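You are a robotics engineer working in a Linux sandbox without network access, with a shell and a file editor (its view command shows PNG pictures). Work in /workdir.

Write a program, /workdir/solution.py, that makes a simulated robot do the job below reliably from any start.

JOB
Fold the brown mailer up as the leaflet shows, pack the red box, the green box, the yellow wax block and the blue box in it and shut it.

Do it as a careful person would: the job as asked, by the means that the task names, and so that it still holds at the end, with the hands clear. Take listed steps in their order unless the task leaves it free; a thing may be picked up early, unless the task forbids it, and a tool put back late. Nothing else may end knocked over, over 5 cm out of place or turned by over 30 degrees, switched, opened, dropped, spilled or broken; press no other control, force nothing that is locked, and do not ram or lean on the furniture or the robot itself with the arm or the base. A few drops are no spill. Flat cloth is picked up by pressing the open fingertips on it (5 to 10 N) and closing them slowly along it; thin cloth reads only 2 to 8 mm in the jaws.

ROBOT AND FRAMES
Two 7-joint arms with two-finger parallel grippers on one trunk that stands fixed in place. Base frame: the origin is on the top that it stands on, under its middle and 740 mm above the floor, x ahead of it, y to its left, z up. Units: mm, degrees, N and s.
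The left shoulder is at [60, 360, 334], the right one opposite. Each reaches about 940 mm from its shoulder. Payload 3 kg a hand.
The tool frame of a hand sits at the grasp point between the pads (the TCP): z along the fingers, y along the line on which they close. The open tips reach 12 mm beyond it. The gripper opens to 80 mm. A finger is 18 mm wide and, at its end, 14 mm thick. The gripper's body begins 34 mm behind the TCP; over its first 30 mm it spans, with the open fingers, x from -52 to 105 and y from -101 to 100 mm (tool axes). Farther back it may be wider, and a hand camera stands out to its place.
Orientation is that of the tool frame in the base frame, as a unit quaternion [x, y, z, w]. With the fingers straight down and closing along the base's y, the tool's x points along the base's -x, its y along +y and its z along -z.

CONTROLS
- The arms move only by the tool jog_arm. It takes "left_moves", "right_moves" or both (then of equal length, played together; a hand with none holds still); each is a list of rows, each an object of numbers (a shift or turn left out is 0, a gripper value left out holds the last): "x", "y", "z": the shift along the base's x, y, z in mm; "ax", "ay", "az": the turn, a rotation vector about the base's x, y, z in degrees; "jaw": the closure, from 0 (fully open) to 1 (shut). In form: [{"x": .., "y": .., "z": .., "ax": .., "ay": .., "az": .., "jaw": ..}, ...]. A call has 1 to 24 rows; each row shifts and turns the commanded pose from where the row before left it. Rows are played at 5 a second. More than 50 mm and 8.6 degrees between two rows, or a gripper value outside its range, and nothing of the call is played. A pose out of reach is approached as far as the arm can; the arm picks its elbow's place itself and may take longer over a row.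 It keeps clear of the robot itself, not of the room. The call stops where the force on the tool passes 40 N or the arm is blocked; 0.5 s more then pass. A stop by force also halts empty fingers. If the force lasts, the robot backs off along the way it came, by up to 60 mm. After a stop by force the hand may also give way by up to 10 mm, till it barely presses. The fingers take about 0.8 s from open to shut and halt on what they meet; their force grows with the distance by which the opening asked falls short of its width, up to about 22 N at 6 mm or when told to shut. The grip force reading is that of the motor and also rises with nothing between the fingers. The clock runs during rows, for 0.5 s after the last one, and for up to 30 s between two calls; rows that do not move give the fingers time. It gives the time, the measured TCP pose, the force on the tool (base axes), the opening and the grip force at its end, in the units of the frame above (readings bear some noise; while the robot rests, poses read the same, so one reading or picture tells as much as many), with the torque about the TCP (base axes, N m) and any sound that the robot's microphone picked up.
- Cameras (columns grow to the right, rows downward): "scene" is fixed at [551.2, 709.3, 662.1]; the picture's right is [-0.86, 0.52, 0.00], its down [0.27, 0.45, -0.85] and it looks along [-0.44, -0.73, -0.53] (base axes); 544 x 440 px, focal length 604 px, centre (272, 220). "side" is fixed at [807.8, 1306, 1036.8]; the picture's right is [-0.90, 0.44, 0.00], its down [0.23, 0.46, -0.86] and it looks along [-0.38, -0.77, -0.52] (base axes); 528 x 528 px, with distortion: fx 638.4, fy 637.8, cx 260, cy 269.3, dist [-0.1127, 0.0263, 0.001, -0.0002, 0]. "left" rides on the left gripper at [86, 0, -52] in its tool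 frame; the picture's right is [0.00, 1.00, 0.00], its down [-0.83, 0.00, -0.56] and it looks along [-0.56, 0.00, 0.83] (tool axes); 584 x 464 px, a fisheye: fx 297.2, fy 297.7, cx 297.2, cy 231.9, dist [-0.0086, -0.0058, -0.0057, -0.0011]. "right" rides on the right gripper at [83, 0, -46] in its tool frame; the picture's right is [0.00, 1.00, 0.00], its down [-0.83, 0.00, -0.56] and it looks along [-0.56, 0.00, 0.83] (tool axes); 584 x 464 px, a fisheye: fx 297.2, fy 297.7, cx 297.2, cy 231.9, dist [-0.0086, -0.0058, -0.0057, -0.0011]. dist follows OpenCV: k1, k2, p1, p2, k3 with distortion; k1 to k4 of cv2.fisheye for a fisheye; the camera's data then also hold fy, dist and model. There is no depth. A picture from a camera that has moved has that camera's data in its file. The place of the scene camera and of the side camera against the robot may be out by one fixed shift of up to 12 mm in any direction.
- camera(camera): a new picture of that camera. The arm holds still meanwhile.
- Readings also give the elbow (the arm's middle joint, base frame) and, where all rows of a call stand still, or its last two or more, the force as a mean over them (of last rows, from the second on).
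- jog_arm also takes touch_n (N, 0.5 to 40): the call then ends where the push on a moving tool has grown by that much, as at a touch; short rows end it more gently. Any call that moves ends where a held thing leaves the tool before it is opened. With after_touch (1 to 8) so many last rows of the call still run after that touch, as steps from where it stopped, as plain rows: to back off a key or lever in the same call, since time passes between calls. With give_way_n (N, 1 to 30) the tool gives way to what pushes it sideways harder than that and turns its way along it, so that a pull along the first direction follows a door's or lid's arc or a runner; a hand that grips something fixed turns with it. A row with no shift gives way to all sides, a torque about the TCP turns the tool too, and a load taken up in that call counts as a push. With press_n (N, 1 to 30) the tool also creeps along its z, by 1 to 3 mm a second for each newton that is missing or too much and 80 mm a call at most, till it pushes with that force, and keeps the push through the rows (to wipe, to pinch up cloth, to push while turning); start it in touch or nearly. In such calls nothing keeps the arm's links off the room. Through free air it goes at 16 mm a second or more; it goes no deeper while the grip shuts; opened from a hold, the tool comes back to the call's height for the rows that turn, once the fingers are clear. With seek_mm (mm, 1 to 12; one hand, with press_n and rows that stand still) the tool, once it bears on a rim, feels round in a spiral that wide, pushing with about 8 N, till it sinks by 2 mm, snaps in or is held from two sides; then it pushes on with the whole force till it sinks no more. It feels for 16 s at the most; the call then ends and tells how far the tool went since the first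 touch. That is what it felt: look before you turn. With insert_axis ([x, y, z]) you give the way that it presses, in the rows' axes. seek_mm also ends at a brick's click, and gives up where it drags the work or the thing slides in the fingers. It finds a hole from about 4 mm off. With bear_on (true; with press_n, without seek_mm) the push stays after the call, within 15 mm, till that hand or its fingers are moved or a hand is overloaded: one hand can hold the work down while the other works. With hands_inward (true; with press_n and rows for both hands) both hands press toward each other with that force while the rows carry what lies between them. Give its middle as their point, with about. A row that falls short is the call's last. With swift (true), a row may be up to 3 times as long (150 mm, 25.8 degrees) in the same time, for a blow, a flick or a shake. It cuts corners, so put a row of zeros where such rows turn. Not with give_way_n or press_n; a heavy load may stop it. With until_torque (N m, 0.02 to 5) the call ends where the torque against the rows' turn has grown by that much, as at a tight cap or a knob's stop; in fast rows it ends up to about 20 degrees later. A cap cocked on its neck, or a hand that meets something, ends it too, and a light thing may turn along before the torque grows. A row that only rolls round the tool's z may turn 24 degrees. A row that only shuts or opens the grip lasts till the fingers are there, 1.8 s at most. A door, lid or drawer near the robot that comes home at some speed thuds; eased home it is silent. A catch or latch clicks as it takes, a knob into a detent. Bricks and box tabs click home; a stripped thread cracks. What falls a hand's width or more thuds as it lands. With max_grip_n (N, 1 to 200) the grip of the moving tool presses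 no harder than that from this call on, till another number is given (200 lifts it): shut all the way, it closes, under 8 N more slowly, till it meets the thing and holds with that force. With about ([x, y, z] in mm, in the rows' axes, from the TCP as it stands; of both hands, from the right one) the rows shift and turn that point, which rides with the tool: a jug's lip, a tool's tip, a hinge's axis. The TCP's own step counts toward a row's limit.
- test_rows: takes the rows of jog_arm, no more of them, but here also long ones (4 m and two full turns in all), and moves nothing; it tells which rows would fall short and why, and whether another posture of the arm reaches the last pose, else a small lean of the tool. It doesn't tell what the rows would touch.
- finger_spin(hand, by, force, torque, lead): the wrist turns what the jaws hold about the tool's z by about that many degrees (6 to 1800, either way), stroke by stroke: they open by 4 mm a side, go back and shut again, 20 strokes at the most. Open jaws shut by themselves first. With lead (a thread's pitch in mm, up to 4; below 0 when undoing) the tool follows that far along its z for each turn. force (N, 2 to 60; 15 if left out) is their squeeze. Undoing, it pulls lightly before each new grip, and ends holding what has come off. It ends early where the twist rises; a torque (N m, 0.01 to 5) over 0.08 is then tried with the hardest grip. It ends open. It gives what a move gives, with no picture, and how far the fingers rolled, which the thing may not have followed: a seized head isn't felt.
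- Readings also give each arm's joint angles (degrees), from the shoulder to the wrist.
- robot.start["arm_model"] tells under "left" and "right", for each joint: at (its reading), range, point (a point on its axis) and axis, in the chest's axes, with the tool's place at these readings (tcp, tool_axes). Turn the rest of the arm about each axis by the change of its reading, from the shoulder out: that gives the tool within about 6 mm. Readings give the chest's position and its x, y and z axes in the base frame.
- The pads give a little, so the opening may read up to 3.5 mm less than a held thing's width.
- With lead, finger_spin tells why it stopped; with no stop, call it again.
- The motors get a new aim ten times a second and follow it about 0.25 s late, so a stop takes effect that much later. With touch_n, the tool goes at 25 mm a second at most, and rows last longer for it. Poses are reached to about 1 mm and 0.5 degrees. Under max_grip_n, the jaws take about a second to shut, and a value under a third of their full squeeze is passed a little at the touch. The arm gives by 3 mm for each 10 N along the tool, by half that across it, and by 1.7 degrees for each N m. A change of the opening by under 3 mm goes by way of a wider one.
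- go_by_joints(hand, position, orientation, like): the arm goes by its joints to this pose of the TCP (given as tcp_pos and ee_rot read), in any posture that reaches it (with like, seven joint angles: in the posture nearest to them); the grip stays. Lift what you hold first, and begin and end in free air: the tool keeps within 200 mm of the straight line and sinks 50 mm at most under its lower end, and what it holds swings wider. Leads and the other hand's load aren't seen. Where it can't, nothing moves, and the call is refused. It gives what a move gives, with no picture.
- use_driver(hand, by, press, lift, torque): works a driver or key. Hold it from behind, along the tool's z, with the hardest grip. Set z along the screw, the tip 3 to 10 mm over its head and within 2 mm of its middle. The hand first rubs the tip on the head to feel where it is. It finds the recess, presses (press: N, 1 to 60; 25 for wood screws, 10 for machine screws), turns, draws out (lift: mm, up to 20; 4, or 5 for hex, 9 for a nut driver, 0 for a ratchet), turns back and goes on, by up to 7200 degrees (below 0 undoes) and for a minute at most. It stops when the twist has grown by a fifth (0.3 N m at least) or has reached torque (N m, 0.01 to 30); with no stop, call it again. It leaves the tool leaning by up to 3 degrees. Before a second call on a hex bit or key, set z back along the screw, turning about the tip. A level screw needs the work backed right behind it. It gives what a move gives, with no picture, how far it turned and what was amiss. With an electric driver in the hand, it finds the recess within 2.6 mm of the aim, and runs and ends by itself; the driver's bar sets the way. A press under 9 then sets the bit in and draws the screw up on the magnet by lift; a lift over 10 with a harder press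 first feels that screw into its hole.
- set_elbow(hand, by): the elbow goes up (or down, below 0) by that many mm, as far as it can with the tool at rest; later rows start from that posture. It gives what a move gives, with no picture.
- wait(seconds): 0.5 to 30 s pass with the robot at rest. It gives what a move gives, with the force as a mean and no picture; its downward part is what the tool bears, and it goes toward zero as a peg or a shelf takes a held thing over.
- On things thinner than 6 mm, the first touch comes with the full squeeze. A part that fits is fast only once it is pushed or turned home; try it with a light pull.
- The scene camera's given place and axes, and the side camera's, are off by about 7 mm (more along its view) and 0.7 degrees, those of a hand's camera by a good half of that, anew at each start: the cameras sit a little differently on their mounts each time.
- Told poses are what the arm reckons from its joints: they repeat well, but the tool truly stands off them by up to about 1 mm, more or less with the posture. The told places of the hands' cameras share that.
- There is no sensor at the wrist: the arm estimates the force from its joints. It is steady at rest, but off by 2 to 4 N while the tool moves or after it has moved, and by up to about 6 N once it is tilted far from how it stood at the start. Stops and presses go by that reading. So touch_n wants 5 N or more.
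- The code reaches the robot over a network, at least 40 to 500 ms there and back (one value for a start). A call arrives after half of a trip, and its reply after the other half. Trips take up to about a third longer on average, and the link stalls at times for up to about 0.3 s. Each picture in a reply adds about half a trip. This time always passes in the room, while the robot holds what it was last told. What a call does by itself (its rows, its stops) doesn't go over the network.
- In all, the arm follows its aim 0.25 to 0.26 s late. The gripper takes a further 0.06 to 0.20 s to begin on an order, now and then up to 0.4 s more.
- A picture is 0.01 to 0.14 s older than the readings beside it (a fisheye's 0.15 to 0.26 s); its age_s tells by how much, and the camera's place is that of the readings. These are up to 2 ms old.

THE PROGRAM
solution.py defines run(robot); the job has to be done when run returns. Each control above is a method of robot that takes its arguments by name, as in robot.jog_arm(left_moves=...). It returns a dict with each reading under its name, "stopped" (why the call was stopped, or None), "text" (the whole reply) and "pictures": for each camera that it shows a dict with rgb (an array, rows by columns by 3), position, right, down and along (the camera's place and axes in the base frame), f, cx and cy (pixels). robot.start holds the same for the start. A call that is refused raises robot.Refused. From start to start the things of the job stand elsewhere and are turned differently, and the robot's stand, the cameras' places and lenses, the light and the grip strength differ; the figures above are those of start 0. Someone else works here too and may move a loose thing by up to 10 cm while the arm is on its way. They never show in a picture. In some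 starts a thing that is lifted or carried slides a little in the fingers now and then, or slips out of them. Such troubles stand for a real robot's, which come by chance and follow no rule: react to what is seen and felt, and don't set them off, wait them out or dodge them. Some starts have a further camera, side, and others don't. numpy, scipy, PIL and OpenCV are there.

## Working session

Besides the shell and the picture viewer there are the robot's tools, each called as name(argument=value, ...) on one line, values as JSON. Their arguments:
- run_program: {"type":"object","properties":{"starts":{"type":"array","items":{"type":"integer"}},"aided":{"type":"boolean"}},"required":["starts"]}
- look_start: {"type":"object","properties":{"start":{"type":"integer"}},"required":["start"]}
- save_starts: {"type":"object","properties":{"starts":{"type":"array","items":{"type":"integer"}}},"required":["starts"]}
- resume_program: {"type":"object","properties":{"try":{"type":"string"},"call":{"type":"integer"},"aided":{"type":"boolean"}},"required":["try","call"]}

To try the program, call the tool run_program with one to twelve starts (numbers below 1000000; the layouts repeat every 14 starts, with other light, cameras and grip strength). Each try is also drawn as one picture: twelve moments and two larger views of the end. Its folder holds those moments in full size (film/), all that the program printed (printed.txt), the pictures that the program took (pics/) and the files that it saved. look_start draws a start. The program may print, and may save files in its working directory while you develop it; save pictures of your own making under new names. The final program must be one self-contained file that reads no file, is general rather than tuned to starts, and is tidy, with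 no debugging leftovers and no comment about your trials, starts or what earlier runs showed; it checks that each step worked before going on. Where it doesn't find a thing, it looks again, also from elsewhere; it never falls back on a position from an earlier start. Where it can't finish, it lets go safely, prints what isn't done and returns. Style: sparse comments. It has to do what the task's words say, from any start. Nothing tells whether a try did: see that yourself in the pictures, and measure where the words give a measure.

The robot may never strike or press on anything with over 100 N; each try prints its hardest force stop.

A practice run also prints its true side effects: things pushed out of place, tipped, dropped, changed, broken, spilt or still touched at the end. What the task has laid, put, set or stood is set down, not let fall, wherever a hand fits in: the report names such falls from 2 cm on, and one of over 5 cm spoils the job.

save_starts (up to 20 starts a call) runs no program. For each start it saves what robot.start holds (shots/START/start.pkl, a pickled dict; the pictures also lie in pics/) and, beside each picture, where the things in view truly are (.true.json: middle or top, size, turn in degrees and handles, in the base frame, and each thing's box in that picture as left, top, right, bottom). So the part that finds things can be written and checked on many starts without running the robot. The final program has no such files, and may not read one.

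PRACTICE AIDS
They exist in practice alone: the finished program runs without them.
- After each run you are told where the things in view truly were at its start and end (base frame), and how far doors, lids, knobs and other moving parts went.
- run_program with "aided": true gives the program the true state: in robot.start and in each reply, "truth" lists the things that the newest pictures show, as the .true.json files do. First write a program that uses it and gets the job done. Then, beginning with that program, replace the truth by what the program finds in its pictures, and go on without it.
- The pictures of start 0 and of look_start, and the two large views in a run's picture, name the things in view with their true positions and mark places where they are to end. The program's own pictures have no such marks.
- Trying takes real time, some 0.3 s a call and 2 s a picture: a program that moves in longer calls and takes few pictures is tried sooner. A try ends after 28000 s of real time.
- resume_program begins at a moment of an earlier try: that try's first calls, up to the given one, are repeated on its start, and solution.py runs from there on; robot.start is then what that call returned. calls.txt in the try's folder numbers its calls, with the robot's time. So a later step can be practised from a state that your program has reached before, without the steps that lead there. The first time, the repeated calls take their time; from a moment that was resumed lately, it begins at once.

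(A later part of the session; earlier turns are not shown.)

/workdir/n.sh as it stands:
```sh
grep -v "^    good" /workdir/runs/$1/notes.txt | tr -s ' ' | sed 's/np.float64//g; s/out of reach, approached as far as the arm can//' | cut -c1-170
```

```bash
cd /workdir && cat strokes.py && cat core.py
```

```text
from sight import *


# ---------------------------------------------------------------- strokes

# Paths of the hands in the mailer's frame, as lists of (position, rotation, opening).
FRONT, BACK = vec(0, -HALF_V, CARD / 2), vec(0, HALF_V, CARD / 2)
UPRIGHT, HELD, TUCKED, WINGS_IN, PALM = 89, 86, 106, 146, 33
PINCHED = {"front": {"front": HELD}, "tuck": {"back": 94, "lid": -4, "tuck": 0}}
SLOTS = {"red box": (-43, -43), "green box": (-1, -27), "yellow wax block": (14, 10), "blue box": (47, 47)}

FRONT_LIFT = [(0, 0, -0.4, 0), (0, 0, 0.8, 6), (10, 0, 0, 7), (20, 0, 0, 7.5), (30, 0, 0, 7.5),
              (40, 0, 0, 7), (50, 0, 0, 6.5)]
FRONT_PUSH = [(28, 28, 10, 6), (45, 28, 14, 5), (60, 26, 14, 4), (75, 24, 13, 2), (90, 24, 11, 0), (105, 27, 10, 0),
              (120, 30, 9, 0), (135, 30, 9, 0), (149, 30, 9, 0)]
FRONT_SCOOP = [(-8, 45, 12, -14), (-8, 45, 12, 2), (10, 40, 12, 4)]
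FRONT_CATCH = [(12, 25, 4, -12), (12, 25, 4, 4)]
LID_LIFT = [(0, 0, (-1.4, -0.4), (-3.5, 0)), (0, 0, (-0.7, 0.3), (1, 4.5)), (3, 0, (0, 0.3), (1.5, 5)),
            (4.5, 0, (10, 0.3), (1.5, 5)), (4.5, 0, (10, 0.3), 5), (4.5, 0, (10, 0.3), (5, 1.5)), (5, 0, 11, (5, 1.5)),
            (7, 0, 11, 5), (14, 0, 11, 4.5), (22, 1, 11, 4), (30, 4, 11, 3.5), (40, 9, 11, 2.5), (50, 14, 12, 1.5),
            (58, 19, 12, 1), (64.5, 24, 13, 0)]
LID_CATCH = [(32, 7, 16, 4), (45, 20, 16, 5), (60, 38, 22, 4), (75, 54, 30, 2)]
LID_SCOOP = [(-6, 270, 45), (-6, 218, 45), (15, 214, 48), (30, 212, 50), (45, 212, 50), (60, 212, 52), (75, 213, 56)]
LID_PUSH = [(90, 213, 60), (101, 213, 64)]
BACK_PUSH = [(90, 212, 64), (78, 212, 64), (73, 139, 64), (65, 91, 64), (57, 62, 63), (57, 55, 62), (75, 55, 60),
             (95, 55, 60), (115, 55, 60), (135.5, 55, 60)]
LID_LEAVE = [(91, 62, 60), (78, 122, 64), (72, 215, 64), (66, 285, 50)]
STEEP_PUSH = [(84, 222, 44), (82, 139, 44), (77, 91, 44), (71, 62, 43), (71, 55, 42), (95, 55, 41), (115, 55, 40),
              (135.5, 55, 38)]
STEEP_LEAVE = [(100, 60, 41), (86, 122, 44), (76, 215, 44), (70, 285, 40)]
SIDE_LIFT = [(2, 0, 8, 0), (2, 0, 8, 5), (7, 0, 8, 5)] + [(a, a / 10, 8, 5) for a in range(14, 99, 12)]
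EAR_FRONT = [(a, 43, 30, 0, 0, 60) for a in (-20, 10, 40, 70, 95, 120, 140)]
EAR_BACK = [(-14, 54, 31, 24, 22, 0), (0, 49, 30, 24, 21, 0), (25, 48, 31, 20, 17, 24), (50, 48, 33, 15, 15, 54),
            (75, 46, 34, 12, 14, 70), (100, 45, 34, 10, 13, 70), (125, 43, 35, 9, 10, 70), (150, 42, 35, 8, 6, 70)]
ROLL_UP = [(28, 5, 1, 56, 0, 8, 48), (44, 6, 2, 48, 0, 8, 48), (58, 14, 8, 48, 0, 8, 48), (76, 18, 10, 45, 0, 8, 48),
           (90, 26, 10, 44, 0, 10, 48), (90, 42, 14, 44, 0, 12, 48)]
ROLL_IN = [(90, 60, 14, 44, 0, 12, 48), (90, 76, 13, 44, 0, 12, 46), (90, 88, 22, 34, 0, 12, 46),
           (90, 94, 32, 34, 0, 12, 42), (90, 97, 48, 37, -6, 12, 34), (90, 97, 62, 39, -12, 12, 30)]


def heading(a):
    return vec(cos(a), sin(a), 0)


def raised(pose, by):
    return pose[0] + by * UP, pose[1], pose[2]


def moved(path, by):
    return [(p + by, R, g) for p, R, g in path]


def from_above(path, by):
    return [raised(path[0], by)] + path


def sided(path, side):
    """A path on the +u side, mirrored for the other one."""
    m = vec(side, 1, 1)
    return [(p * m, R * np.outer(m, vec(1, side, 1)), g) for p, R, g in path]


def pressing(u, v, R):
    """The open fingertips come down on the flat card."""
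    below = -R[2, 2] * TIP + abs(R[2, 0]) * 9 + abs(R[2, 1]) * 48
    return from_above([(vec(u, v, CARD - 1.5 + below), R, 80)], 90)


def pinching(panel, u, camera):
    if panel == "tuck":
        return vec(u, HALF_V - 4, 231), hand(camera), 0
    return vec(u, -HALF_V - 3.4, 46 + abs(u) / 18), turn(0, 90 - HELD) @ hand(camera, u / 8, 0), 0


def leading(grip, places):
    return [Mailer(*place).path([pinching(*grip)])[0] for place in places]


def flap_path(crease, out, length, table, gap):
    """Carries a flap on the fingers' flanks; rows are angle, lean, and overlap and squeeze of both fingers or each."""
    o, path = heading(out), []

    def ray(a):
        return cos(a) * o + sin(a) * UP

    for angle, lean, overlap, squeeze in table:
        R = hand(out + 180, lean, out)
        corners = (crease + length * ray(angle) + CARD / 2 * ray(angle - 90) - np.outer(squeeze, ray(angle))
                   - np.outer(overlap, ray(max(angle, 90 - lean))) + np.outer((-1, 1), (gap / 2 + 4) * R[:, 1]))
        R = Rot.from_rotvec(np.cross(R[:, 1], unit(corners[1] - corners[0]))).as_matrix() @ R
        path.append((corners.mean(0) - R @ vec(9, 0, TIP), R, gap))
    return path


def edge_lift(path, out):
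    return [moved(path, 8 * heading(out) + z * UP)[0] for z in (60, 3)] + path


def rolled(path, angle=180):
    return [(p, R @ turn(2, angle), g) for p, R, g in path]


def pokes(table):
    """The fingertips behind the back wall and lid; rows are angle, radius and lean."""
    return [(vec(-25, HALF_V + radius * cos(angle), radius * sin(angle)) - hand(-90, lean, 90) @ vec(9, 0, TIP),
             hand(-90, lean, 90), 40) for angle, radius, lean in table]


def lid_catch(chord):
    """Takes up a lid that already slopes."""
    lean = max(0, chord / 2 - 12)
    rows = [(chord - 1, lean, 16, -8), (chord - 1, lean, 16, 3)] + [row for row in LID_CATCH if row[0] > chord + 5]
    return from_above(flap_path(BACK - (25, 0, 0), 90, 243.5, rows, 40), 35)


def back_paths(box, overhangs):
    """Raising the lid, sliding down it to push the back wall over, and leaving.

    Before the leaflet, the hand turns its camera away from the lid so that it can stand steeper.
    """
    if overhangs:
        return from_above(pokes(LID_SCOOP + LID_PUSH), 80), pokes(BACK_PUSH), pokes(LID_LEAVE)
    p, R, _ = pokes(STEEP_PUSH)[0]
    turning = [(p, R @ turn(2, a), 0) for a in (0, -90, -180)]
    return lid_catch(box.chord()) + pokes(LID_PUSH), turning + rolled(pokes(STEEP_PUSH)), rolled(pokes(STEEP_LEAVE))


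def ear_path(end, side, wall):
    """The inner finger sweeps an ear round; rows are angle, radius, height, two leans and opening."""
    e, path = (1 if end == "back" else -1), []
    for angle, radius, height, lean, forward, gap in EAR_BACK if end == "back" else EAR_FRONT:
        H, n = turn(0, forward) @ hand(-90, lean, 0), heading(-e * (angle + 90))
        tip = vec(99.5, e * HALF_V, height) + radius * heading(-e * angle)
        tip -= n * (CARD / 2 + 9 * abs(n @ H[:, 0]) + 6 * abs(n @ H[:, 1]))
        tip[1] += e * 42 * cos(wall) / sin(wall) * np.interp(angle, (0, 50), (1, 0))
        path.append((tip - (6 + gap / 2) * H[:, 1] - TIP * H[:, 2], H, gap))
    lead = [vec(22, -25, 45), vec(22, 0, 0)] if end == "back" else [vec(0, 0, 50)]
    return sided([moved(path, by)[0] for by in lead] + path + path[-2:-5:-1] + [raised(path[-4], 70)], side)


def side_lift(side):
    path = flap_path(vec(side * HALF_U, -34, 9), 90 - 90 * side, 134, SIDE_LIFT, 0)
    return edge_lift(rolled(path), 90 - 90 * side)


def roll_path(side, table):
    """The inner finger rolls the side flap over; rows are its three bends, where it bears, leans and opening."""
    path = []
    for outer, rim, inner, reach, lean, forward, gap in table:
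        R, t = Mailer(0, 0, 0, {("outer", 1): outer, ("rim", 1): rim, ("inner", 1): inner}).frames()["inner", 1]
        H, bend = turn(0, forward) @ hand(-90, lean, 0), outer + rim + inner + lean
        if bend < 90:
            corner = t + R @ vec(234.5, 0, -CARD / 2) + (61.5 - reach) * H[:, 2]
        else:
            corner = t + R @ vec(173 + reach, 0, -CARD / 2)
        path.append((corner - (13 * (bend < 180) + gap / 2) * H[:, 1] - TIP * H[:, 2], H, gap))
    return sided(path, side)


def hook_path(box):
    """One finger draws the lid forward by its wing till the back wall stands upright."""
    H, path, now = hand(0, 15, -90), [], box.angles["back"]
    for back, behind, above in ((now, 22, 70), (now, 22, 0), (max(now, 80), 0, 0), (UPRIGHT, 0, 0)):
        edge = box.put((0, 0, 0)).bent({"back": back, "lid": box.angles["lid"] + 2}).point(("wing", 1), 126, 231)
        path.append((edge + vec(9, behind + 3, above) - H @ vec(0, -40, TIP - 24), H, 80))
    return path + [moved(path, vec(u, 20, z))[-1] for u, z in ((0, 0), (0, 70), (45, 70), (45, 130))]


def backstop():
    return [(vec(u, -22, z), hand(180, 20, -90), 70) for u, z in ((-128, 105), (-128, 52), (-115, 52))]


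def picking(block, camera, lean):
    """The open hand comes down over a good, leaning along it."""
    R = hand(block.yaw + camera, lean, block.yaw)
    return [(block.middle + block.size[2] / 2 * UP - above * R[:, 2], R, block.size[1] + 18) for above in (90, 30)]


def packing(u):
    return [(vec(u, 3, z), hand(-90), 0) for z in (105, 42)]


def lid_frame(box, slope):
    """The lid's hinge and axes (across, out of its back, along it) when it points `slope` degrees up from the back."""
    back = box.angles["back"]
    return vec(0, HALF_V + 63 * cos(back), CARD / 2 + 63 * sin(back)), turn(0, slope - 90)


def tuck_point(box, slope, bend, along, out=0.0):
    hinge, L = lid_frame(box, slope)
    return hinge + L @ (123.5 * UP + turn(0, bend) @ vec(0, out, along))


def tuck_twist(box, camera):
    """Pinches the tuck flap and starts its crease, bearing down on the lid so that the mailer stays put."""
    now = box.slope(), box.angles["tuck"]
    return [(tuck_point(box, slope, bend, along) - down * UP, turn(0, slope + bend - 90) @ hand(camera), gap)
            for slope, bend, along, down, gap in ((*now, 100, 0, 60), (*now, 44, 0, 60), (*now, 44, 0, 0), (*now, 44, 0, 0),
                                                  (78, 4, 44, 3, 0), (78, 22, 44, 4, 0), (78, 40, 44, 4, 0),
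                                                  (78, 58, 44, 4, 0), (78, 43, 44, 2, 0), (81, 29, 44, 0, 0),
                                                  (81, 29, 44, 0, 60), (81, 29, 95, 0, 60))]


def tuck_push(box, camera):
    """The underside of the hand pushes the tuck flap's edge toward the lid's hinge."""
    slope, bend, path = box.slope(), box.angles["tuck"], []
    for b, above in [(bend, 30), (bend, 4)] + [(b, 0) for b in np.linspace(bend, TUCKED, 6)[1:]]:
        H = hand(camera, max(slope + 0.3 * b - 93, slope + b - 176), -90)
        edge = tuck_point(box, slope, b, 57, CARD / 2)
        path.append((edge + above * UP - H @ vec(0, -58 * cos(camera), -PALM), H, 0))
    return path


def wing_twist(box, side):
    """Pinches a wing and twists it in, then half way back."""
    (hinge, L), now, path = lid_frame(box, box.slope()), box.angles["wing", side], []
    twist = [(bend, 0, 0) for bend in (now, *np.linspace(now, 100, 6), 84, 68, 52)]
    for bend, above, gap in [(now, 60, 50), (now, 0, 50)] + twist + [(52, 0, 40), (52, 60, 40)]:
        H = L @ hand(-bend, 8 + bend / 30, -bend)
        path.append((hinge + L @ (vec(92, 0, 80) + 39 * heading(-bend)) - H @ vec(-9, 0, TIP + above), H, gap))
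    return sided(path, side)


def wing_push(box, side):
    """The rear finger's pad pushes a wing in and carries the lid down by it."""
    now, path = box.angles["wing", side], []
    rows = [(box.slope(), bend, 0) for bend in np.linspace(now, 98, 3)]
    for slope, bend, down in rows + [(slope, 98, 4) for slope in np.linspace(box.slope(), WINGS_IN, 6)]:
        (hinge, L), H = lid_frame(box, slope), turn(0, -26) @ hand(np.interp(slope, (90, WINGS_IN), (-19, -8)), 25, 0)
        corner = hinge + L @ (vec(92, 0, 88) + 36 * heading(-bend) + CARD / 2 * heading(90 - bend))
        path.append((corner - down * UP - H @ vec(-9, -14, TIP), H, 28))
    lead = [moved(path, by)[0] for by in (vec(35, 25, 60), 10 * heading(90 - now))]
    return sided(lead + path + [moved(path, by)[-1] for by in (vec(20, 10, 28), vec(24, 50, 120))], side)


def closing_path(box, camera):
    """One finger on the lid and one on the tuck flap lead that down behind the front wall."""
    now = box.slope(), box.angles["tuck"]
    path = []
    for slope, bend in [*np.linspace(now, (140, 70), 3), (147, 104), (155, 106), (163, 104), (168, 0), (176, 0)]:
        hinge, L = lid_frame(box, slope)
        rear = hinge + L @ vec(0, CARD / 2, 70)
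        span = rear - tuck_point(box, slope, bend, 30, CARD / 2) if bend else vec(0, 80, 0)
        H = turn(0, np.degrees(np.arctan2(span[2], span[1]))) @ hand(camera)
        path.append((rear - span / 2 - TIP * H[:, 2], H, np.linalg.norm(span)))
    return moved(path[:1], -60 * path[0][1][:, 2]) + path


class Station:
    """A step's needs: the states that the mailer goes through, and scenes of (arm, path) played one after the other."""

    def __init__(self, box, scenes, states=({},), borne=(), overhanging=()):
        self.boxes, self.scenes = [box.bent(state) for state in states], scenes
        self.borne, self.overhanging = borne, overhanging

    def room(self, place, enough=-20):
        """The least room that the card and the arms have with the mailer at this place."""
        box = self.boxes[0].put(place)
        least = min([state.put(place).room() + 6 for state in self.boxes]
                    + [Bench.edge + 8 - box.at(*point)[0] for point in self.borne]
                    + [box.at(*point)[0] - Bench.edge for point in self.overhanging])
        things = cKDTree(box.cloud()) if least > enough and len(self.boxes) == 1 else None
        for scene in self.scenes:
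            others = None
            for arm, path in scene:
                ways = postures(arm, box.path(path), others, things) if least > enough else []
                if not ways:
                    return -99
                least, others = min(least, ways[0][0]), obstacle(arm, ways[0][1][-1], 3)
        return least

    def best(self, wish, swing):
        """A roomy place near the wish, and its room."""
        def cost(shift):
            return np.linalg.norm(shift * (1, 1, 2.5)) / 20

        def better(best, shift):
            enough = best[0] + cost(shift)
            room = min(12, self.room(wish + shift, enough)) if enough < 12 else -99
            return (room - cost(shift), shift) if room > enough else best

        best = reduce(better, sorted(np.mgrid[-60:46:15, -45:76:15, -swing:swing + 1:6].reshape(3, -1).T, key=cost), (-20, 0 * UP))
        for step in (8, 8, 4, 4):
            best = reduce(better, best[1] + step * vec((1, 0, 0), (-1, 0, 0), (0, 1, 0), (0, -1, 0)), best)
        if best[0] + cost(best[1]) < -2:
            raise Failed("there is no room to work on the mailer")
        return wish + best[1], best[0] + cost(best[1])
import itertools
from functools import cached_property, partial, reduce

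import cv2
import numpy as np
from scipy.sparse.csgraph import dijkstra
from scipy.spatial import cKDTree
from scipy.spatial.transform import Rotation as Rot

# Everything is reckoned in a frame in which the mailer lies on the -y side: the
# arm on that side is NEAR, the other one FAR. The arms are mirror images.
NEAR, FAR = 0, 1
FLIP = np.array([1.0, -1.0, 1.0])
UP = np.array([0.0, 0.0, 1.0])
TIP = 12.0


class Failed(Exception):
    pass
< truncated lines 307-407 >
...5), goods, max(690, cls.leaflet[0] + 240) - x])


def beads(a, b, r):
    n = int(np.ceil(np.linalg.norm(np.subtract(b, a)) / (0.8 * r))) + 1
    return [(*c, r) for c in np.linspace(a, b, n)]


BALLS = np.array([(link, *b) for link, *c in CAPSULES for b in beads(*c)])
BALL_LINK, BALL_R = BALLS[:, 0].astype(int), BALLS[:, 4]
TRUNK_BALLS = np.array([b for c in TRUNK for b in beads(*c)])


def links(q):
    """Origins and axes of the near arm's links; the last is the tool frame."""
    p, R = SHOULDER + np.zeros((len(q), 3)), np.eye(3)
    ps, Rs = [], []
    for i in range(7):
        p = p + R @ OFFSETS[i]
        R = R @ turn(1 if i % 2 else 2, q[:, i])
        ps.append(p)
        Rs.append(R)
    return np.stack(ps, 1), np.stack(Rs, 1)


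def tool_pose(arm, q):
    ps, Rs = links(q[None])
    return mirrored(ps[0, 6], Rs[0, 6]) if arm == FAR else (ps[0, 6], Rs[0, 6])


def jacobian(ps, Rs):
    axes = np.stack([Rs[:, i, :, 1 if i % 2 else 2] for i in range(7)], 1)
    return np.concatenate([np.cross(axes, ps[:, 6:] - ps) / 300, axes], 2)


def solve(arm, p, R, q, rounds):
    """Least-motion inverse kinematics from each of the postures q."""
    if arm == FAR:
        p, R = mirrored(p, R)
    for k in range(rounds + 1):
        ps, Rs = links(q)
        e = np.c_[(p - ps[:, 6]) / 300, np.radians(rotvec(R @ Rs[:, 6].transpose(0, 2, 1)))]
        done = np.abs(e).max(1) < 1e-3
        if k == rounds or done.all():
            return q, done
        Jt = jacobian(ps, Rs)
        gram = Jt.transpose(0, 2, 1) @ Jt + 1e-3 * np.eye(6)
        dq = np.degrees(Jt @ np.linalg.solve(gram, e[..., None]))[..., 0]
        q = np.clip(q + dq / np.maximum(1, np.abs(dq).max(1, keepdims=True) / 25), LOW, HIGH)


def body(arm, q, gap):
    """Balls that cover the arm, the four on the fingers last."""
    ps, Rs = links(q)
    fingers = [(0, s * (gap / 2 + y), z) for s in (-1, 1) for y, z in ((6, 2), (15, -22))]
    link = np.r_[BALL_LINK, [6] * 4]
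    c = ps[:, link] + (Rs[:, link] @ np.r_[BALLS[:, 1:4], fingers][..., None])[..., 0]
    return c * FLIP if arm == FAR else c, np.r_[BALL_R, [11] * 4], link


def obstacle(arm, q, gap):
    """The arm with the margin that the robot keeps round it."""
    c, r, link = body(arm, q[None], gap)
    return c[0], r + vec(22, 12, 6, 6, 4, 2, 0)[link]


def gap_between(c, r, c2, r2):
    d2 = (c ** 2).sum(-1)[..., None] + (c2 ** 2).sum(-1)[..., None, :] - 2 * c @ np.swapaxes(c2, -1, -2)
    return (np.sqrt(np.maximum(d2, 0)) - r[:, None] - r2).min((-1, -2))


def clearance(arm, q, gap, others=None, things=None):
    """Least distance from the robot, the bounds of the work space and the things."""
    c, r, link = body(arm, q, gap)
    outer, inner = link >= 5, link <= 1
    d = np.minimum(gap_between(c[:, link >= 2], r[link >= 2], TRUNK_BALLS[:, :3], TRUNK_BALLS[:, 3]),
                   gap_between(c[:, link >= 4], r[link >= 4], c[:, inner], r[inner]))
    if others is not None:
        d = np.minimum(d, gap_between(c, r + 8 * (link < 6), *others))
    z = c[..., 2]
    d = np.minimum(d, (Bench.room(c) - r).min(1) + 5)
    d = np.minimum(d, (z - r)[:, (link >= 2) & (link < 6)].min(1) - 15)
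    if things is not None:
        near = things.query(c[:, link >= 3], distance_upper_bound=120)[0] - r[link >= 3]
        d = np.minimum.reduce([d, near.min(1), (z - r)[:, outer].min(1) - 25])
    return d


def swivel(q):
    """How far the elbow is swung out of the upright plane."""
    return np.degrees(np.arcsin(np.abs(links(q)[1][:, 3, 2, 1])))


def solutions(arm, p, R):
    """Postures that reach a pose, with the elbow swung more or less to either side."""
    def distinct(q, ok):
        q = q[ok & (np.abs(q[:, 2]) < 75) & (swivel(q) < 45) & (links(q)[0][:, 3, 2] > 480)]
        keep = []
        for one in q[np.argsort(swivel(q))]:
            if not keep or np.abs(one - keep).max(1).min() > 12:
                keep.append(one)
        return np.reshape(keep, (-1, 7))

    x, y, _ = p * (FLIP if arm == FAR else 1) - SHOULDER
    seeds = vec(*[(np.degrees(np.arctan2(y, x)) - swing, 15 + abs(swing) / 4, swing, 135, twist, 40, roll)
                  for swing in (-60, 0, 60) for twist in (-50, 0, 50) for roll in (-150, -45, 60)])
    q = distinct(*solve(arm, p, R, seeds, 25))
    for _ in range(2 if len(q) else 0):
        idle = np.linalg.svd(jacobian(*links(q)))[0][:, :, -1]
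        q = distinct(*solve(arm, p, R, np.clip(np.concatenate([q + by * idle for by in (0, -44, -22, 22, 44)]), LOW, HIGH), 4))
    return q


def postures(arm, path, others=None, things=None, hint=None):
    """Ways for the arm to follow the path, the best first: (room, joint angles)."""
    q = solutions(arm, *path[0][:2])
    room, trail = np.full(len(q), 30.0), q[:, None]
    for p, R, g in path[:1] + between(path[0], path[1:], 40, 15):
        if len(q):
            q1, ok = solve(arm, p, R, q, 6)
            ok &= np.abs(q1 - q).max(1) < 40
            slack = (np.minimum(q1 - LOW, HIGH - q1) * vec(2, 2, 2, 6, 2, 2, 2)).min(1)
            room = np.minimum.reduce([room, slack, clearance(arm, q1, g, others)])
            if things is not None:
                c, r, link = body(arm, q1, g)
                upper = (link >= 3) & (link <= 5)
                near = things.query(c[:, upper], distance_upper_bound=100)[0] - r[upper]
                room = np.minimum(room, near.min(1))
            q, room, trail = q1[ok], room[ok], np.concatenate([trail, q1[:, None]], 1)[ok]
    if not len(q):
        return []
    merit = room + np.minimum(room, 12) - 0.15 * (swivel(trail[:, 0]) + swivel(q)) - 0.01 * np.abs(np.diff(trail, axis=1)).sum((1, 2))
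    if hint is not None:
        merit -= 0.02 * np.abs(trail[:, 0] - hint).max(1)
    return [(room[i], trail[i]) for i in np.argsort(-merit)]


def route(arm, q0, q1, gap, others, things):
    """A short chain of postures that leads from q0 to q1 on straight lines in joint space."""
    ends = clearance(arm, np.array([q0, q1]), gap, others, things)

    def free(a, b, margin):
        q = np.linspace(a, b, int(np.abs(b - a).max() / 2.5) + 2)
        need = np.minimum(margin, np.minimum(ends[0] - 3 + 0.6 * np.abs(q - q0).max(1),
                                             ends[1] - 3 + 0.6 * np.abs(q - q1).max(1)))
        p = links(q)[0][:, 6]
        if (np.linalg.norm(p - np.linspace(p[0], p[-1], len(p)), axis=1).max() > 170
                or p[:, 2].min() < min(p[0, 2], p[-1, 2]) - 40):
            return False
        return all((clearance(arm, q[k::4], gap, others, things) >= need[k::4]).all()
                   for k in range(min(4, len(q))))

    if free(q0, q1, 24):
        return [q1]
    vias, rng = [], np.random.default_rng(1)
    for q, by in itertools.product(np.linspace(q0, q1, 5), itertools.product((0, 100), (0,), (0, 60, 130, 200))):
        p, R = tool_pose(arm, q)
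        vias.append(solve(arm, p + by, R, q[None], 8)[0][0])
    spread = rng.normal(0, 1, (400, 7)) * rng.uniform(5, 50, (400, 1)) - vec(0, 8, 0, 8, 0, 0, 0)
    vias = np.clip(np.r_[vias, q0 + rng.uniform(-0.1, 1.1, (400, 1)) * (q1 - q0) + spread], LOW + 4, HIGH - 4)
    vias = vias[(np.abs(vias[:, 1]) < 50) & (swivel(vias) < 45)]
    room = clearance(arm, vias, gap, others, things)
    for margin in (24, 12, 6):
        nodes = np.r_[[q1, q0], vias[room > margin + 12][:90]]
        balls = body(arm, nodes, gap)[0][:, ::6]
        cost = np.linalg.norm(balls[:, None] - balls, axis=-1).max(-1) + 80
        for _ in range(250):
            total, onward = dijkstra(cost, indices=0, return_predecessors=True)
            if np.isinf(total[1]):
                break
            way = [1]
            while way[-1] and free(nodes[way[-1]], nodes[onward[way[-1]]], margin):
                way.append(onward[way[-1]])
            if way[-1] == 0:
                return list(nodes[way[1:]])
            cost[way[-1], onward[way[-1]]] = cost[onward[way[-1]], way[-1]] = 0
    return None


# ---------------------------------------------------------------- the robot

class Arms:
    def __init__(self, robot):
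        self.robot, self.reading = robot, robot.start
        self.names, self.flip = ("right", "left"), np.ones(3)
        self.aim = [(*self.pose(a), self.gap(a)) for a in (NEAR, FAR)]
        self.things, self.pressing, self.heard = None, {}, ""

    def mirror(self):
        self.names, self.flip = self.names[::-1], self.flip * FLIP
        self.aim = [(*mirrored(p, R), g) for p, R, g in self.aim[::-1]]

    def read(self, arm, what):
        return np.array(self.reading[f"{self.names[arm]}_{what}"], float)

    def convert(self, p, R):
        return p * self.flip, R * np.outer(self.flip, self.flip)

    def pose(self, arm):
        return self.convert(self.read(arm, "tcp_pos"), Rot.from_quat(self.read(arm, "ee_rot")).as_matrix())

    def joints(self, arm):
        return self.read(arm, "joint angles")

    def gap(self, arm):
        return float(self.read(arm, "finger_gap"))

    def force(self, arm):
        return self.read(arm, "ft_force") * self.flip

    def balls(self, arm):
        c, r, _ = body(arm, self.joints(arm)[None], self.gap(arm))
        return c[0], r

    def other(self, arm):
        return obstacle(1 - arm, self.joints(1 - arm), self.gap(1 - arm))

    def halted(self):
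        self.aim = [(*self.pose(arm), self.aim[arm][2]) for arm in (NEAR, FAR)]

    def wait(self, seconds):
        self.reading = self.robot.wait(seconds=seconds)

    def rows(self, arm, steps):
        rows = []
        for p, R, g in steps:
            shift, swing = self.convert(p - self.aim[arm][0], R @ self.aim[arm][1].T)
            values = [*shift, *rotvec(swing), np.clip(1 - g / 80, 0, 1)]
            rows.append(dict(zip(("x", "y", "z", "ax", "ay", "az", "jaw"), map(float, values))))
            self.aim[arm] = p, R, g
        return rows

    def jog(self, steps, **options):
        moves = {self.names[arm] + "_moves": self.rows(arm, steps[arm]) for arm in steps}
        self.reading = self.robot.jog_arm(**moves, **options)
        self.heard += self.reading["text"]
        why = self.reading["stopped"]
        if why:
            self.halted()
        elif "out of reach" in self.reading["text"]:
            for arm in steps:
                if np.linalg.norm(self.pose(arm)[0] - self.aim[arm][0]) > 25:
                    why = "fell short"
                self.aim[arm] = (*self.pose(arm), self.aim[arm][2])
        return why

    def together(self, paths, speed=40.0, spin=30.0):
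        """Both hands follow their paths, point by point in step."""
        steps, last = [], list(self.aim)
        for goals in zip(*paths):
            n = max(len(between(a, [b], speed / 5, spin / 5)) for a, b in zip(last, goals))
            steps += [[blend(a, b, (k + 1) / n) for a, b in zip(last, goals)] for k in range(n)]
            last = goals
        for k in range(0, len(steps), 24):
            why = self.jog(dict(enumerate(zip(*steps[k:k + 24]))))
            if why:
                raise Failed(f"the arms {why}")

    def move(self, arm, path, speed=100.0, spin=40.0, jolts=1, undo=True, **options):
        """Follows the path, going on after so many jolts and else back again; False if a touch ended it."""
        path, done = [self.aim[arm]] + between(self.aim[arm], path, speed / 5, spin / 5), 1
        while done < len(path):
            rows = path[done:done + 24]
            why = self.jog({arm: rows}, **options)
            if not why:
                done += len(rows)
                continue
            if "as was asked" in why:
                return False
            here, axes, _ = self.aim[arm]
            done += np.argmin([np.linalg.norm(p - here) + np.linalg.norm(rotvec(R @ axes.T)) for p, R, _ in rows])
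            if not ("force" in why or "left the tool" in why) or jolts == 0:
                if undo:
                    self.move(arm, path[done - 1::-1], 200, undo=False)
                raise Failed(f"the {self.names[arm]} arm {why}")
            if 1 - arm in self.pressing:
                self.press(1 - arm, self.pressing[1 - arm])
            path[done:done + 1] = between(self.aim[arm], [path[done]], speed / 5, spin / 5)
            jolts -= 1
        return True

    def press(self, arm, force):
        for _ in range(3):
            why = self.jog({arm: [self.aim[arm]] * 7}, press_n=force, bear_on=True, insert_axis=[0, 0, -1])
            self.aim[arm] = (*self.pose(arm), self.aim[arm][2])
            if not why:
                self.pressing[arm] = force
                return
        raise Failed(f"the {self.names[arm]} arm {why}")

    def shift(self, arm, by, gap=None, **options):
        p, R, g = self.aim[arm]
        return self.move(arm, [(p + by, R, g if gap is None else gap)], **options)

    def swing(self, arm, q):
        """Goes to the posture by the joints; a last stretch that they refuse is jogged."""
        line = np.linspace(self.joints(arm), q, 17)
        poses = [(*tool_pose(arm, via), self.aim[arm][2]) for via in line]
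        for k in (16, 14, 12, 8, 0):
            position, axes = self.convert(*poses[k][:2])
            try:
                self.reading = self.robot.go_by_joints(
                    hand=self.names[arm], position=position.tolist(),
                    orientation=Rot.from_matrix(axes).as_quat().tolist(), like=line[k].tolist())
            except self.robot.Refused:
                continue
            self.aim[arm] = poses[k]
            if self.reading["stopped"]:
                self.halted()
                raise Failed(f"the {self.names[arm]} arm {self.reading['stopped']}")
            break
        self.move(arm, poses[k + 1:], speed=200)

    def go(self, arm, q):
        way = route(arm, self.joints(arm), q, self.gap(arm), self.other(arm), self.things)
        for via in way or []:
            self.swing(arm, via)
        return way is not None

    def approach(self, arm, *paths, sweeping=False):
        """Brings the hand to the start of the first path that leaves the arm room, and returns its index."""
        options = []
        for k, path in enumerate(paths):
            ways = postures(arm, path, self.other(arm), None if sweeping else self.things, self.joints(arm))
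            options += [(room - 3 * rank - k / 2, trail[0], k) for rank, (room, trail) in enumerate(ways[:3]) if room > -5]
            if ways and ways[0][0] > 15:
                break
        for _, q, k in sorted(options, key=lambda option: -option[0])[:4]:
            if np.abs(q - self.joints(arm)).max() < 0.5 or self.go(arm, q):
                if abs(self.aim[arm][2] - paths[k][0][2]) > 1:
                    self.move(arm, paths[k][:1])
                return k
        raise Failed(f"the {self.names[arm]} arm finds no free way")

    def picture(self, arm):
        picture = self.robot.camera(camera=self.names[arm])["pictures"][self.names[arm]]
        return {**picture, **{k: np.array(picture[k]) * self.flip for k in ("position", "right", "down", "along")}}
```

```bash
cd /workdir && ./n.sh 070_start6 | head -90
```

```text
== surveying the bench 0
#11 t21 survey [ 192. -155. 100.] 
 saw [ 1.5 9.3 -0.9] outer+=3 [568.44, 0.79] 15.1s
bench (900.0, 0.0, 0.0) ((91.84217694821878), (0.1049981165879593), (274.71667633735404)) 303.0 [ 192.2 -154.5 99.5] [ 5.5 -1.3 1.4 -0.1 0.4 -0.2] [-4.1 1.5 -6.9 -0.2 0.1
== raising the front wall 34
#39 t91 approach/drag/bring [ 192. -155. 100.] 
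 ! 42 jog_arm ['stopped in row 21 (left hand): force at 40 N']
#48 t106 drag/bring/front_wall [ 229. -161. 100.] 
#53 t111 approach/drag/bring [ 229. -161. 100.] 
#61 t121 drag/bring/front_wall [ 238. -164. 100.] 
#66 t127 approach/hold/front_wall [ 238. -164. 100.] 
#76 t165 held [ 236. -167. 99.] front=143 fe+=-20 fe-=-19
 N [-55.2 -34.7 39.2] err [2.4 1.3 3. ] F [6. 0.9 8. ] q [ 24 11 6 159 14 38 6] gap 69.7
 F [78.4 10.9 16.2] err [-0.8 -1.4 -0.1] F [ 0. 3.5 20.1] q [ 73 27 -3 138 -39 16 -63] gap 80.1
#82 t171 front_wall [ 236. -166. 99.] front=85 fe+=-8 fe-=-7
== raising the back wall 82
#90 t185 pinch/steer/bring [ 236. -166. 99.] 
#98 t201 unpinch/steer/bring/back_wall [ 226. -131. 222.] 
#106 t211 approach/hold/back_wall [ 226. -131. 222.] 
#115 t240 held [ 226. -131. 222.] back=95 lid=9 tuck=3
 N [-25.2 37.6 207.5] err [0.2 0.1 1.2] F [ 0.1 -3. 2.8] q [ 2 -10 14 159 56 82 26] gap 40.1
 F [-14.6 -39.4 16.3] err [-0.2 -0.5 -0.1] F [ 1.1 3.5 19.1] q [ 80 29 -12 143 -32 -2 54] gap 79.6
 ! 116 jog_arm ['stopped in row 23 (right hand): force at 40 N']
#120 t269 held [ 214. -121. 224.] back=121 lid=-12 tuck=-6
 N [-25.2 40.6 39.4] err [ 1.1 -0.9 2.6] F [ 3.9 -6.9 11.2] q [ 4 23 15 152 61 56 9] gap 40.0
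 F [-14.4 -39.3 16.4] err [-0.2 0. 0. ] F [ 1.1 5.2 17.4] q [ 80 29 -12 143 -32 -3 54] gap 79.7
#126 t277 back_wall [ 213. -121. 224.] back=67 lid=2
== folding a pair of ears in 126
#134 t295 pinch/steer/bring [ 213. -121. 224.] 
#142 t311 unpinch/steer/bring/present [ 270. -167. 84.] back=70
#150 t324 pinch/steer/bring [ 272. -165. 84.] 
#156 t332 steer/bring/present/ears [ 265. -183. 88.] tilt1 front=87
#160 t347 held [ 265. -183. 88.] back=72 fe+=141
 N [-70.9 -66.9 50.3] err [-0. 0.1 0.4] F [0.7 0.5 2. ] q [-39 10 57 173 19 3 -89] gap 2.6
 F [110.5 -25.8 42.2] err [-0.7 0.1 0.2] F [-1.7 0.9 0.4] q [ 58 24 2 137 -3 18 -118] gap 59.7
#165 t352 ears [ 265. -183. 88.] fe+=83
#170 t370 held [ 264. -183. 88.] be+=141
 N [-70.8 -66.8 50.3] err [-0.1 0.2 0.4] F [-0.6 -1.2 4.6] q [-39 10 57 173 19 3 -89] gap 2.6
 F [111.3 30.8 41.3] err [ 0.5 -0.2 0.2] F [ 1.7 -0.3 1.2] q [ 52 23 15 144 20 9 -136] gap 69.5
#175 t375 ears [ 265. -183. 88.] be+=82
== raising a side wall 175
#188 t412 held [ 265. -184. 88.] tilt2 front=84 fe+=90 be+=89 outer+=89 rim+=10 inner+=6
 N [-71.9 -67.3 54.8] err [ 0.2 -0.1 0.1] F [-0.5 0.4 -0.2] q [-47 10 65 173 21 4 -91] gap 2.6
 F [ 99.2 -34.4 139.8] err [0.4 0.4 0.5] F [2.3 1.8 1.5] q [ 48 10 13 142 9 21 -40] gap 0.0
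#194 t416 side_wall [ 265. -183. 88.] fe+=83 be+=82 outer+=48 rim+=4 inner+=1
== folding a pair of ears in 194
#202 t461 unpinch/steer/bring/present [294. -37. 126.] back=65
#210 t473 pinch/steer/bring [294. -37. 126.] 
#216 t480 steer/bring/present/ears [295. -38. 126.] front=86 back=62 outer+=46
#220 t496 held [295. -38. 126.] fe-=143
 N [-110.3 -26.8 42. ] err [0.2 0.3 0. ] F [-0.2 -1.3 0.8] q [ 35 17 2 153 -3 10 -176] gap 59.7
 F [ 70.2 -66.8 50. ] err [-0.2 0.1 0.1] F [1.2 1.9 0.8] q [ 34 16 21 159 32 -3 -32] gap 2.7
#225 t500 ears [295. -38. 126.] fe-=84
 ! 229 jog_arm ['the right forearm leant on something, up to 22 N']
 ! 230 wait ['the right forearm leant on something, up to 6 N']
#231 t520 held [286. -35. 121.] be-=126
 N [-111.3 31.4 41.7] err [-0.2 0.1 0.6] F [ 2.3 -0.9 1.6] q [ -25 22 49 158 -35 18 -159] gap 70.4
 F [ 71.9 -67.2 50.1] err [-0.9 1.7 0.2] F [0.1 6.2 2.7] q [ 34 16 21 159 31 -3 -32] gap 3.6
 ! 232 jog_arm ['the right forearm leant on something, up to 8 N']
#236 t524 ears [295. -38. 126.] be-=74
== raising a side wall 236
#243 t535 steer/bring/present/side_wall [ 260. -106. 112.] lid=-1
#256 t570 held [ 259. -105. 112.] tilt1 fe-=90 outer-=90 rim-=8 inner-=7
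 N [-97.5 -32.5 140. ] err [-1.2 -0.8 0.7] F [ 0.3 -0.8 0.7] q [ -3 -19 41 169 46 31 -116] gap 0.0
 F [ 72.8 -66.7 50.8] err [-0.2 0.5 -0.1] F [1.1 0. 1.8] q [ 43 19 16 151 24 1 -33] gap 2.7
#262 t575 side_wall [ 260. -106. 112.] fe-=84 outer-=48 rim-=1 inner-=1
== rolling a side wall in 262
#271 t594 unpinch/first_roll [ 259. -104. 112.] back=60 fe-=93 be-=96 outer-=90 rim-=32 inner-=24
#279 t604 approach/first_roll [ 258. -103. 112.] tuck=-8 fe-=90
#284 t612 first_roll [ 260. -102. 111.] wing+=2 be-=90
#299 t644 check_roll/first_roll [ 272. -110. 103.] back=68 wing+=13 fe-=84 be-=74 outer-=51 rim-=40 inner-=68
WITHDRAW the tabs didn't click
#310 t661 find_mailer [ 272. -110. 103.] outer+=45
#320 t676 pinch/steer/bring [ 272. -110. 103.] 
#326 t685 steer/bring/present/first_roll [ 260. -105. 112.] back=66
#335 t701 unpinch/first_roll [ 260. -105. 112.] inner-=66
#343 t710 approach/first_roll [ 260. -105. 112.] 
#348 t717 first_roll [ 290. -107. 100.] 
 ! 349 jog_arm ['stopped in row 12 (right hand): force at 52 N']
 ! 350 jog_arm ['stopped in row 6 (right hand): force at 49 N']
WITHDRAW the right arm stopped in row 6 (right hand): the force on the tool passed its limit at 49 N (the readings are from after the stop); the commanded pose is now the
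#362 t741 find_mailer [287. -96. 98.] back=68 lid=4 be-=72 outer-=49 rim-=42
#372 t756 pinch/steer/bring [287. -96. 98.] 
#378 t764 steer/bring/present/first_roll [ 260. -105. 112.] 
#387 t780 unpinch/first_roll [ 260. -105. 112.] rim-=40
#395 t789 approach/first_roll [ 260. -105. 112.] back=66
#400 t796 first_roll [ 293. -107. 98.] 
 ! 401 jog_arm ['stopped in row 12 (right hand): force at 50 N']
 ! 402 jog_arm ['stopped in row 8 (right hand): force at 51 N']
WITHDRAW the right arm stopped in row 8 (right hand): the force on the tool passed its limit at 51 N (the readings are from after the stop); the commanded pose is now the
```

```bash
cd /workdir && ./n.sh 070_start2 | head -78 | grep -v "^ [NF] "
```

```text
== surveying the bench 0
#11 t19 survey [ 174. -150. 71.] 
 saw [ 4.7 0.9 -0.2] inner+=-3 [550.75, 0.82] 15.0s
bench (900.0, 0.0, 0.0) ((136.41099958364293), (-0.18351497419980484), (247.63475817480105)) 303.0 [ 173.4 -149.5 70.6] [ 0.9 2.9 2. -0.2 0. 0.2] [-0.7 0.5 1.5 -0.1 -0.1 
== raising the front wall 34
#39 t83 approach/drag/bring [ 174. -150. 71.] 
#48 t96 drag/bring/front_wall [ 229. -161. 71.] 
#53 t99 approach/drag/bring [ 229. -161. 71.] 
#61 t107 drag/bring/front_wall [ 243. -164. 71.] 
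#66 t111 approach/hold/front_wall [ 243. -164. 71.] 
#76 t146 held [ 240. -165. 70.] front=144 fe+=-22 fe-=-21
#82 t151 front_wall [ 240. -164. 71.] front=86 fe+=-9 fe-=-9
== raising the back wall 82
#90 t163 pinch/steer/bring [ 240. -164. 71.] 
#98 t177 unpinch/steer/bring/back_wall [ 227. -130. 222.] 
#106 t184 approach/hold/back_wall [ 227. -130. 222.] 
#115 t210 held [ 227. -131. 222.] front=83 back=95 lid=9 tuck=3
#119 t235 held [ 227. -130. 222.] back=138 lid=-28 tuck=-12 be+=-6 be-=-6
#125 t242 back_wall [ 227. -130. 222.] back=78 lid=-2 be-=-1
== folding a pair of ears in 125
#133 t262 pinch/steer/bring [ 227. -130. 222.] 
#141 t276 unpinch/steer/bring/present [ 286. -179. 76.] front=86 back=72
#149 t285 pinch/steer/bring [ 286. -179. 76.] 
#155 t291 steer/bring/present/ears [ 283. -180. 76.] 
#159 t304 held [ 284. -180. 76.] fe+=141 be+=-1
#164 t308 ears [ 283. -181. 76.] fe+=82
 ! 167 jog_arm ['stopped in row 18 (left hand): force at 40 N']
#170 t325 held [ 287. -188. 76.] back=77 be+=142
#175 t328 ears [ 287. -187. 76.] be+=82
== raising a side wall 175
#188 t361 held [ 286. -189. 76.] tilt2 front=84 fe+=90 be+=91 outer+=90 rim+=8 inner+=7
#194 t364 side_wall [ 288. -188. 76.] front=87 fe+=84 be+=82 outer+=48 rim+=1 inner+=1
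== folding a pair of ears in 194
#202 t406 unpinch/steer/bring/present [287. -35. 126.] back=71
#210 t415 pinch/steer/bring [287. -35. 126.] 
#216 t421 steer/bring/present/ears [287. -34. 126.] 
#220 t435 held [287. -34. 126.] fe-=142
#225 t438 ears [287. -34. 126.] fe-=83
#231 t456 held [286. -34. 126.] outer+=47 be-=144
#236 t460 ears [287. -34. 126.] be-=84
== raising a side wall 236
#243 t468 steer/bring/present/side_wall [ 260. -105. 112.] back=75
#256 t499 held [ 259. -102. 112.] tilt1 fe-=90 outer-=90 rim-=8 inner-=7
#262 t502 side_wall [ 261. -105. 112.] fe-=84 outer-=49 rim-=1 inner-=1
== rolling a side wall in 262
#271 t517 unpinch/first_roll [ 260. -103. 112.] back=74 fe-=90 be-=96 outer-=90 rim-=44 inner-=12
#279 t524 approach/first_roll [ 260. -103. 112.] 
#284 t529 first_roll [ 261. -102. 111.] be-=90
 ! 288 jog_arm ['heard: click, click']
#295 t546 check_roll/first_roll [269. -94. 105.] back=86 lid=-4 rim-=79 inner-=100
== rolling a side wall in 295
#302 t558 pinch/steer/bring [269. -94. 105.] tuck=-14 outer+=45
#309 t566 unpinch/steer/bring/second_roll [ 265. -105. 88.] 
#318 t576 approach/second_roll [ 265. -105. 88.] 
#325 t583 approach/roll_up/second_roll [ 265. -105. 88.] 
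#332 t592 second_roll [ 266. -108. 88.] fe+=90 outer+=90 rim+=43 inner+=11
 ! 336 jog_arm ['heard: click, click']
 ! 337 jog_arm ["left hand : row 1 (row 1: the arm can't take that pose from this posture; short by 0.0 mm and 3.0 degrees)"]
#343 t608 check_roll/second_roll [ 267. -117. 87.] be+=90 rim+=76 inner+=103
== turning the mailer for packing 343
```

```bash
cd /workdir && ./n.sh 070_start12 | head -62; echo; ./n.sh 070_start4 | head -50 | grep -v "^ [NF] "
```

```text
== surveying the bench 0
#11 t17 survey [ 42. 193. -92.] 
 saw NONE
#17 t36 survey [ 42. -193. -88.] 
 saw [ 4.3 -5.2 -0. ] [443.49, 0.83] 15.0s
bench ((415.0), (-133.0), (14.771621492167519)) ((120.19895449858303), (-0.16122928944100776), (258.53661466070616)) 700.0 [ 42.2 -193.3 -88. ] [-2.9 1.7 -1.3 -0.1 0.6 0.
== raising the back wall 40
#46 t99 approach/drag/bring [ 42. -193. -88.] 
#55 t111 drag/bring/start_lid/back_wall [ 76. -142. -86.] 
#60 t119 approach/hold/start_lid [ 76. -142. -86.] 
#77 t164 held [ 73. -144. -86.] back=51 lid=16 tuck=4
 N [ 0.9 178.2 216. ] err [-0.8 -1. -0.3] F [ 2.3 0.3 -1.9] q [ 40 -22 2 158 17 64 28] gap 48.0
 F [-4.3 35.7 16.1] err [-1.4 -1.3 -0.1] F [-4.9 1.8 17.5] q [ 58 32 21 134 -24 18 103] gap 80.0
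#83 t168 start_lid/back_wall [ 74. -144. -86.] back=18 lid=2 tuck=1
#90 t178 approach/drag/bring [ 74. -144. -86.] 
#98 t189 drag/bring/raise_lid/back_wall [ 120. -151. -85.] back=20
#104 t194 approach/hold/raise_lid [ 120. -151. -85.] 
#113 t224 held [ 120. -151. -85.] back=79 lid=13
 N [-24.9 86.3 210.8] err [ 0.5 -0.1 -0.3] F [ 1.1 -1.4 0.8] q [ 31 -2 7 147 29 90 18] gap 40.2
 F [-6.8 -8.2 15.9] err [ 0. -0.4 0.1] F [-0.1 3.2 18.7] q [ 75 30 7 133 -18 18 103] gap 80.0
#119 t228 raise_lid/back_wall [ 120. -151. -85.] back=36 lid=4
#127 t241 approach/drag/bring [ 120. -151. -85.] 
#136 t255 drag/bring/back_wall [ 208. -164. -85.] back=35
#141 t259 approach/hold/back_wall [ 208. -164. -85.] 
#149 t282 held [ 208. -165. -85.] tilt1 back=91 lid=14
 N [-25. 37.7 205.4] err [ 0.1 0. -0.9] F [ 1.5 -3.1 2. ] q [ 26 5 6 140 24 95 16] gap 40.2
 F [ -6.7 -50.4 16.8] err [-0.3 -0.6 0.2] F [-1.1 3.2 18.1] q [ 82 32 -3 128 -16 19 100] gap 80.0
 ! 152 jog_arm ['stopped in row 6 (left hand): force at 40 N']
 ! 154 jog_arm ['stopped in row 10 (left hand): force at 40 N']
#158 t319 held [ 191. -169. -85.] back=118 lid=-22 tuck=-1
 N [-24.6 41.1 45.1] err [ 2.4 -0.2 2.6] F [ 5.9 -0.8 9.6] q [ 34 15 7 152 26 48 -168] gap 40.2
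 F [ -4.8 -50.8 16.6] err [-0.1 -0.3 0. ] F [ 1.8 3.9 17.9] q [ 82 32 -2 128 -16 20 100] gap 80.0
#164 t325 back_wall [ 191. -168. -85.] back=65 lid=3
== raising the front wall 164
#173 t355 pinch/steer/bring [ 191. -168. -85.] 
#183 t376 steer/bring/front_wall [ 270. -161. 84.] back=68 tuck=1
#188 t379 pinch/steer/bring [ 270. -161. 84.] 
#196 t388 steer/bring/front_wall [ 269. -164. 84.] 
#201 t391 pinch/steer/bring [ 269. -163. 84.] 
#209 t400 steer/bring/front_wall [ 270. -164. 83.] 
#214 t403 pinch/steer/bring [ 271. -163. 83.] 
#222 t413 steer/bring/front_wall [ 269. -165. 84.] back=69
#227 t416 pinch/steer/bring [ 269. -165. 84.] 
#235 t425 steer/bring/front_wall [ 269. -163. 84.] 
#240 t428 pinch/steer/bring [ 270. -163. 84.] 
#248 t438 steer/bring/front_wall [ 270. -163. 84.] 
#253 t440 pinch/steer/bring [ 270. -163. 84.] 
#261 t450 steer/bring/front_wall [ 269. -162. 84.] 
#266 t453 pinch/steer/bring [ 269. -162. 84.] 
#274 t462 steer/bring/front_wall [ 270. -164. 84.] 
#279 t465 pinch/steer/bring [ 270. -163. 84.] 
#287 t475 steer/bring/front_wall [ 269. -164. 84.] 
WITHDRAW the mailer doesn't slide into place
#301 t492 find_mailer [ 272. -161. 84.] back=67
#311 t517 pinch/steer/bring [ 273. -158. 84.] 
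#319 t527 steer/bring/front_wall [ 264. -161. 89.] 
#324 t530 pinch/steer/bring [ 264. -161. 89.] 
#332 t539 steer/bring/front_wall [ 263. -160. 89.] 
#337 t542 pinch/steer/bring [ 263. -160. 89.] 
#345 t551 steer/bring/front_wall [ 264. -161. 90.] 
#350 t554 pinch/steer/bring [ 264. -161. 90.] 
#358 t564 steer/bring/front_wall [ 265. -158. 89.] 

== surveying the bench 0
#10 t17 survey [ 50. 169. -84.] 
 saw NONE
#16 t35 survey [ 50. -169. -96.] 
 saw [-6.1 1.3 -0.3] be-=-3 outer-=-3 [445.06, 0.72] 14.2s
bench ((417.0), (-63.0), (-10.875058247994115)) ((138.4570908852847), (-0.04846676651184336), (259.1844001817535)) 700.0 [ 50.9 -168. -96.2] [-0.5 -4.8 -5.9 0.2 0.1 -0.4]
== raising the back wall 39
#44 t100 approach/drag/bring [ 50. -169. -96.] 
#53 t112 drag/bring/start_lid/back_wall [ 66. -111. -94.] 
#58 t120 approach/hold/start_lid [ 66. -111. -94.] 
#76 t167 held [ 65. -113. -94.] back=46 lid=23 tuck=4
#82 t171 start_lid/back_wall [ 65. -112. -94.] back=16 lid=6 tuck=1
#89 t182 approach/drag/bring [ 65. -112. -94.] 
#98 t195 drag/bring/raise_lid/back_wall [ 127. -123. -94.] back=18
#103 t198 approach/hold/raise_lid [ 127. -123. -94.] 
#113 t230 held [ 127. -124. -94.] back=73 lid=21
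#119 t234 raise_lid/back_wall [ 127. -124. -94.] back=33 lid=9
#126 t245 approach/drag/bring [ 127. -124. -94.] 
 ! 129 jog_arm ['stopped in row 21 (right hand): force at 40 N']
 ! 130 jog_arm ['stopped in row 4 (right hand): force at 40 N']
 ! 131 jog_arm ['stopped in row 5 (right hand): force at 40 N']
 ! 132 jog_arm ['stopped in row 4 (right hand): force at 40 N']
#138 t263 drag/bring/back_wall [ 190. -152. -92.] 
#144 t268 approach/hold/back_wall [ 190. -152. -92.] 
#153 t292 held [ 190. -153. -92.] tilt1 back=88 lid=18
#158 t323 held [ 189. -153. -92.] back=135 lid=-40 be-=-2
#164 t329 back_wall [ 189. -153. -92.] back=75 lid=-10 tuck=-1
== raising the front wall 164
#174 t372 pinch/steer/bring [ 189. -153. -92.] 
#183 t388 steer/bring/front_wall [ 173. -127. 12.] tuck=1
#188 t396 pinch/steer/bring [ 173. -127. 12.] 
#196 t409 steer/bring/front_wall [ 219. -125. 78.] 
#201 t414 pinch/steer/bring [ 219. -125. 78.] 
#209 t423 steer/bring/front_wall [ 223. -123. 78.] 
#214 t426 pinch/steer/bring [ 223. -123. 78.] 
#222 t435 steer/bring/front_wall [ 224. -125. 78.] 
#227 t439 pinch/steer/bring [ 224. -125. 78.] 
#235 t448 steer/bring/front_wall [ 227. -125. 78.] 
#240 t455 pinch/steer/bring [ 227. -125. 78.] 
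#248 t465 steer/bring/front_wall [ 219. -124. 78.] 
#254 t473 pinch/steer/bring [ 219. -124. 78.] 
#262 t483 steer/bring/front_wall [ 224. -125. 78.] 
```

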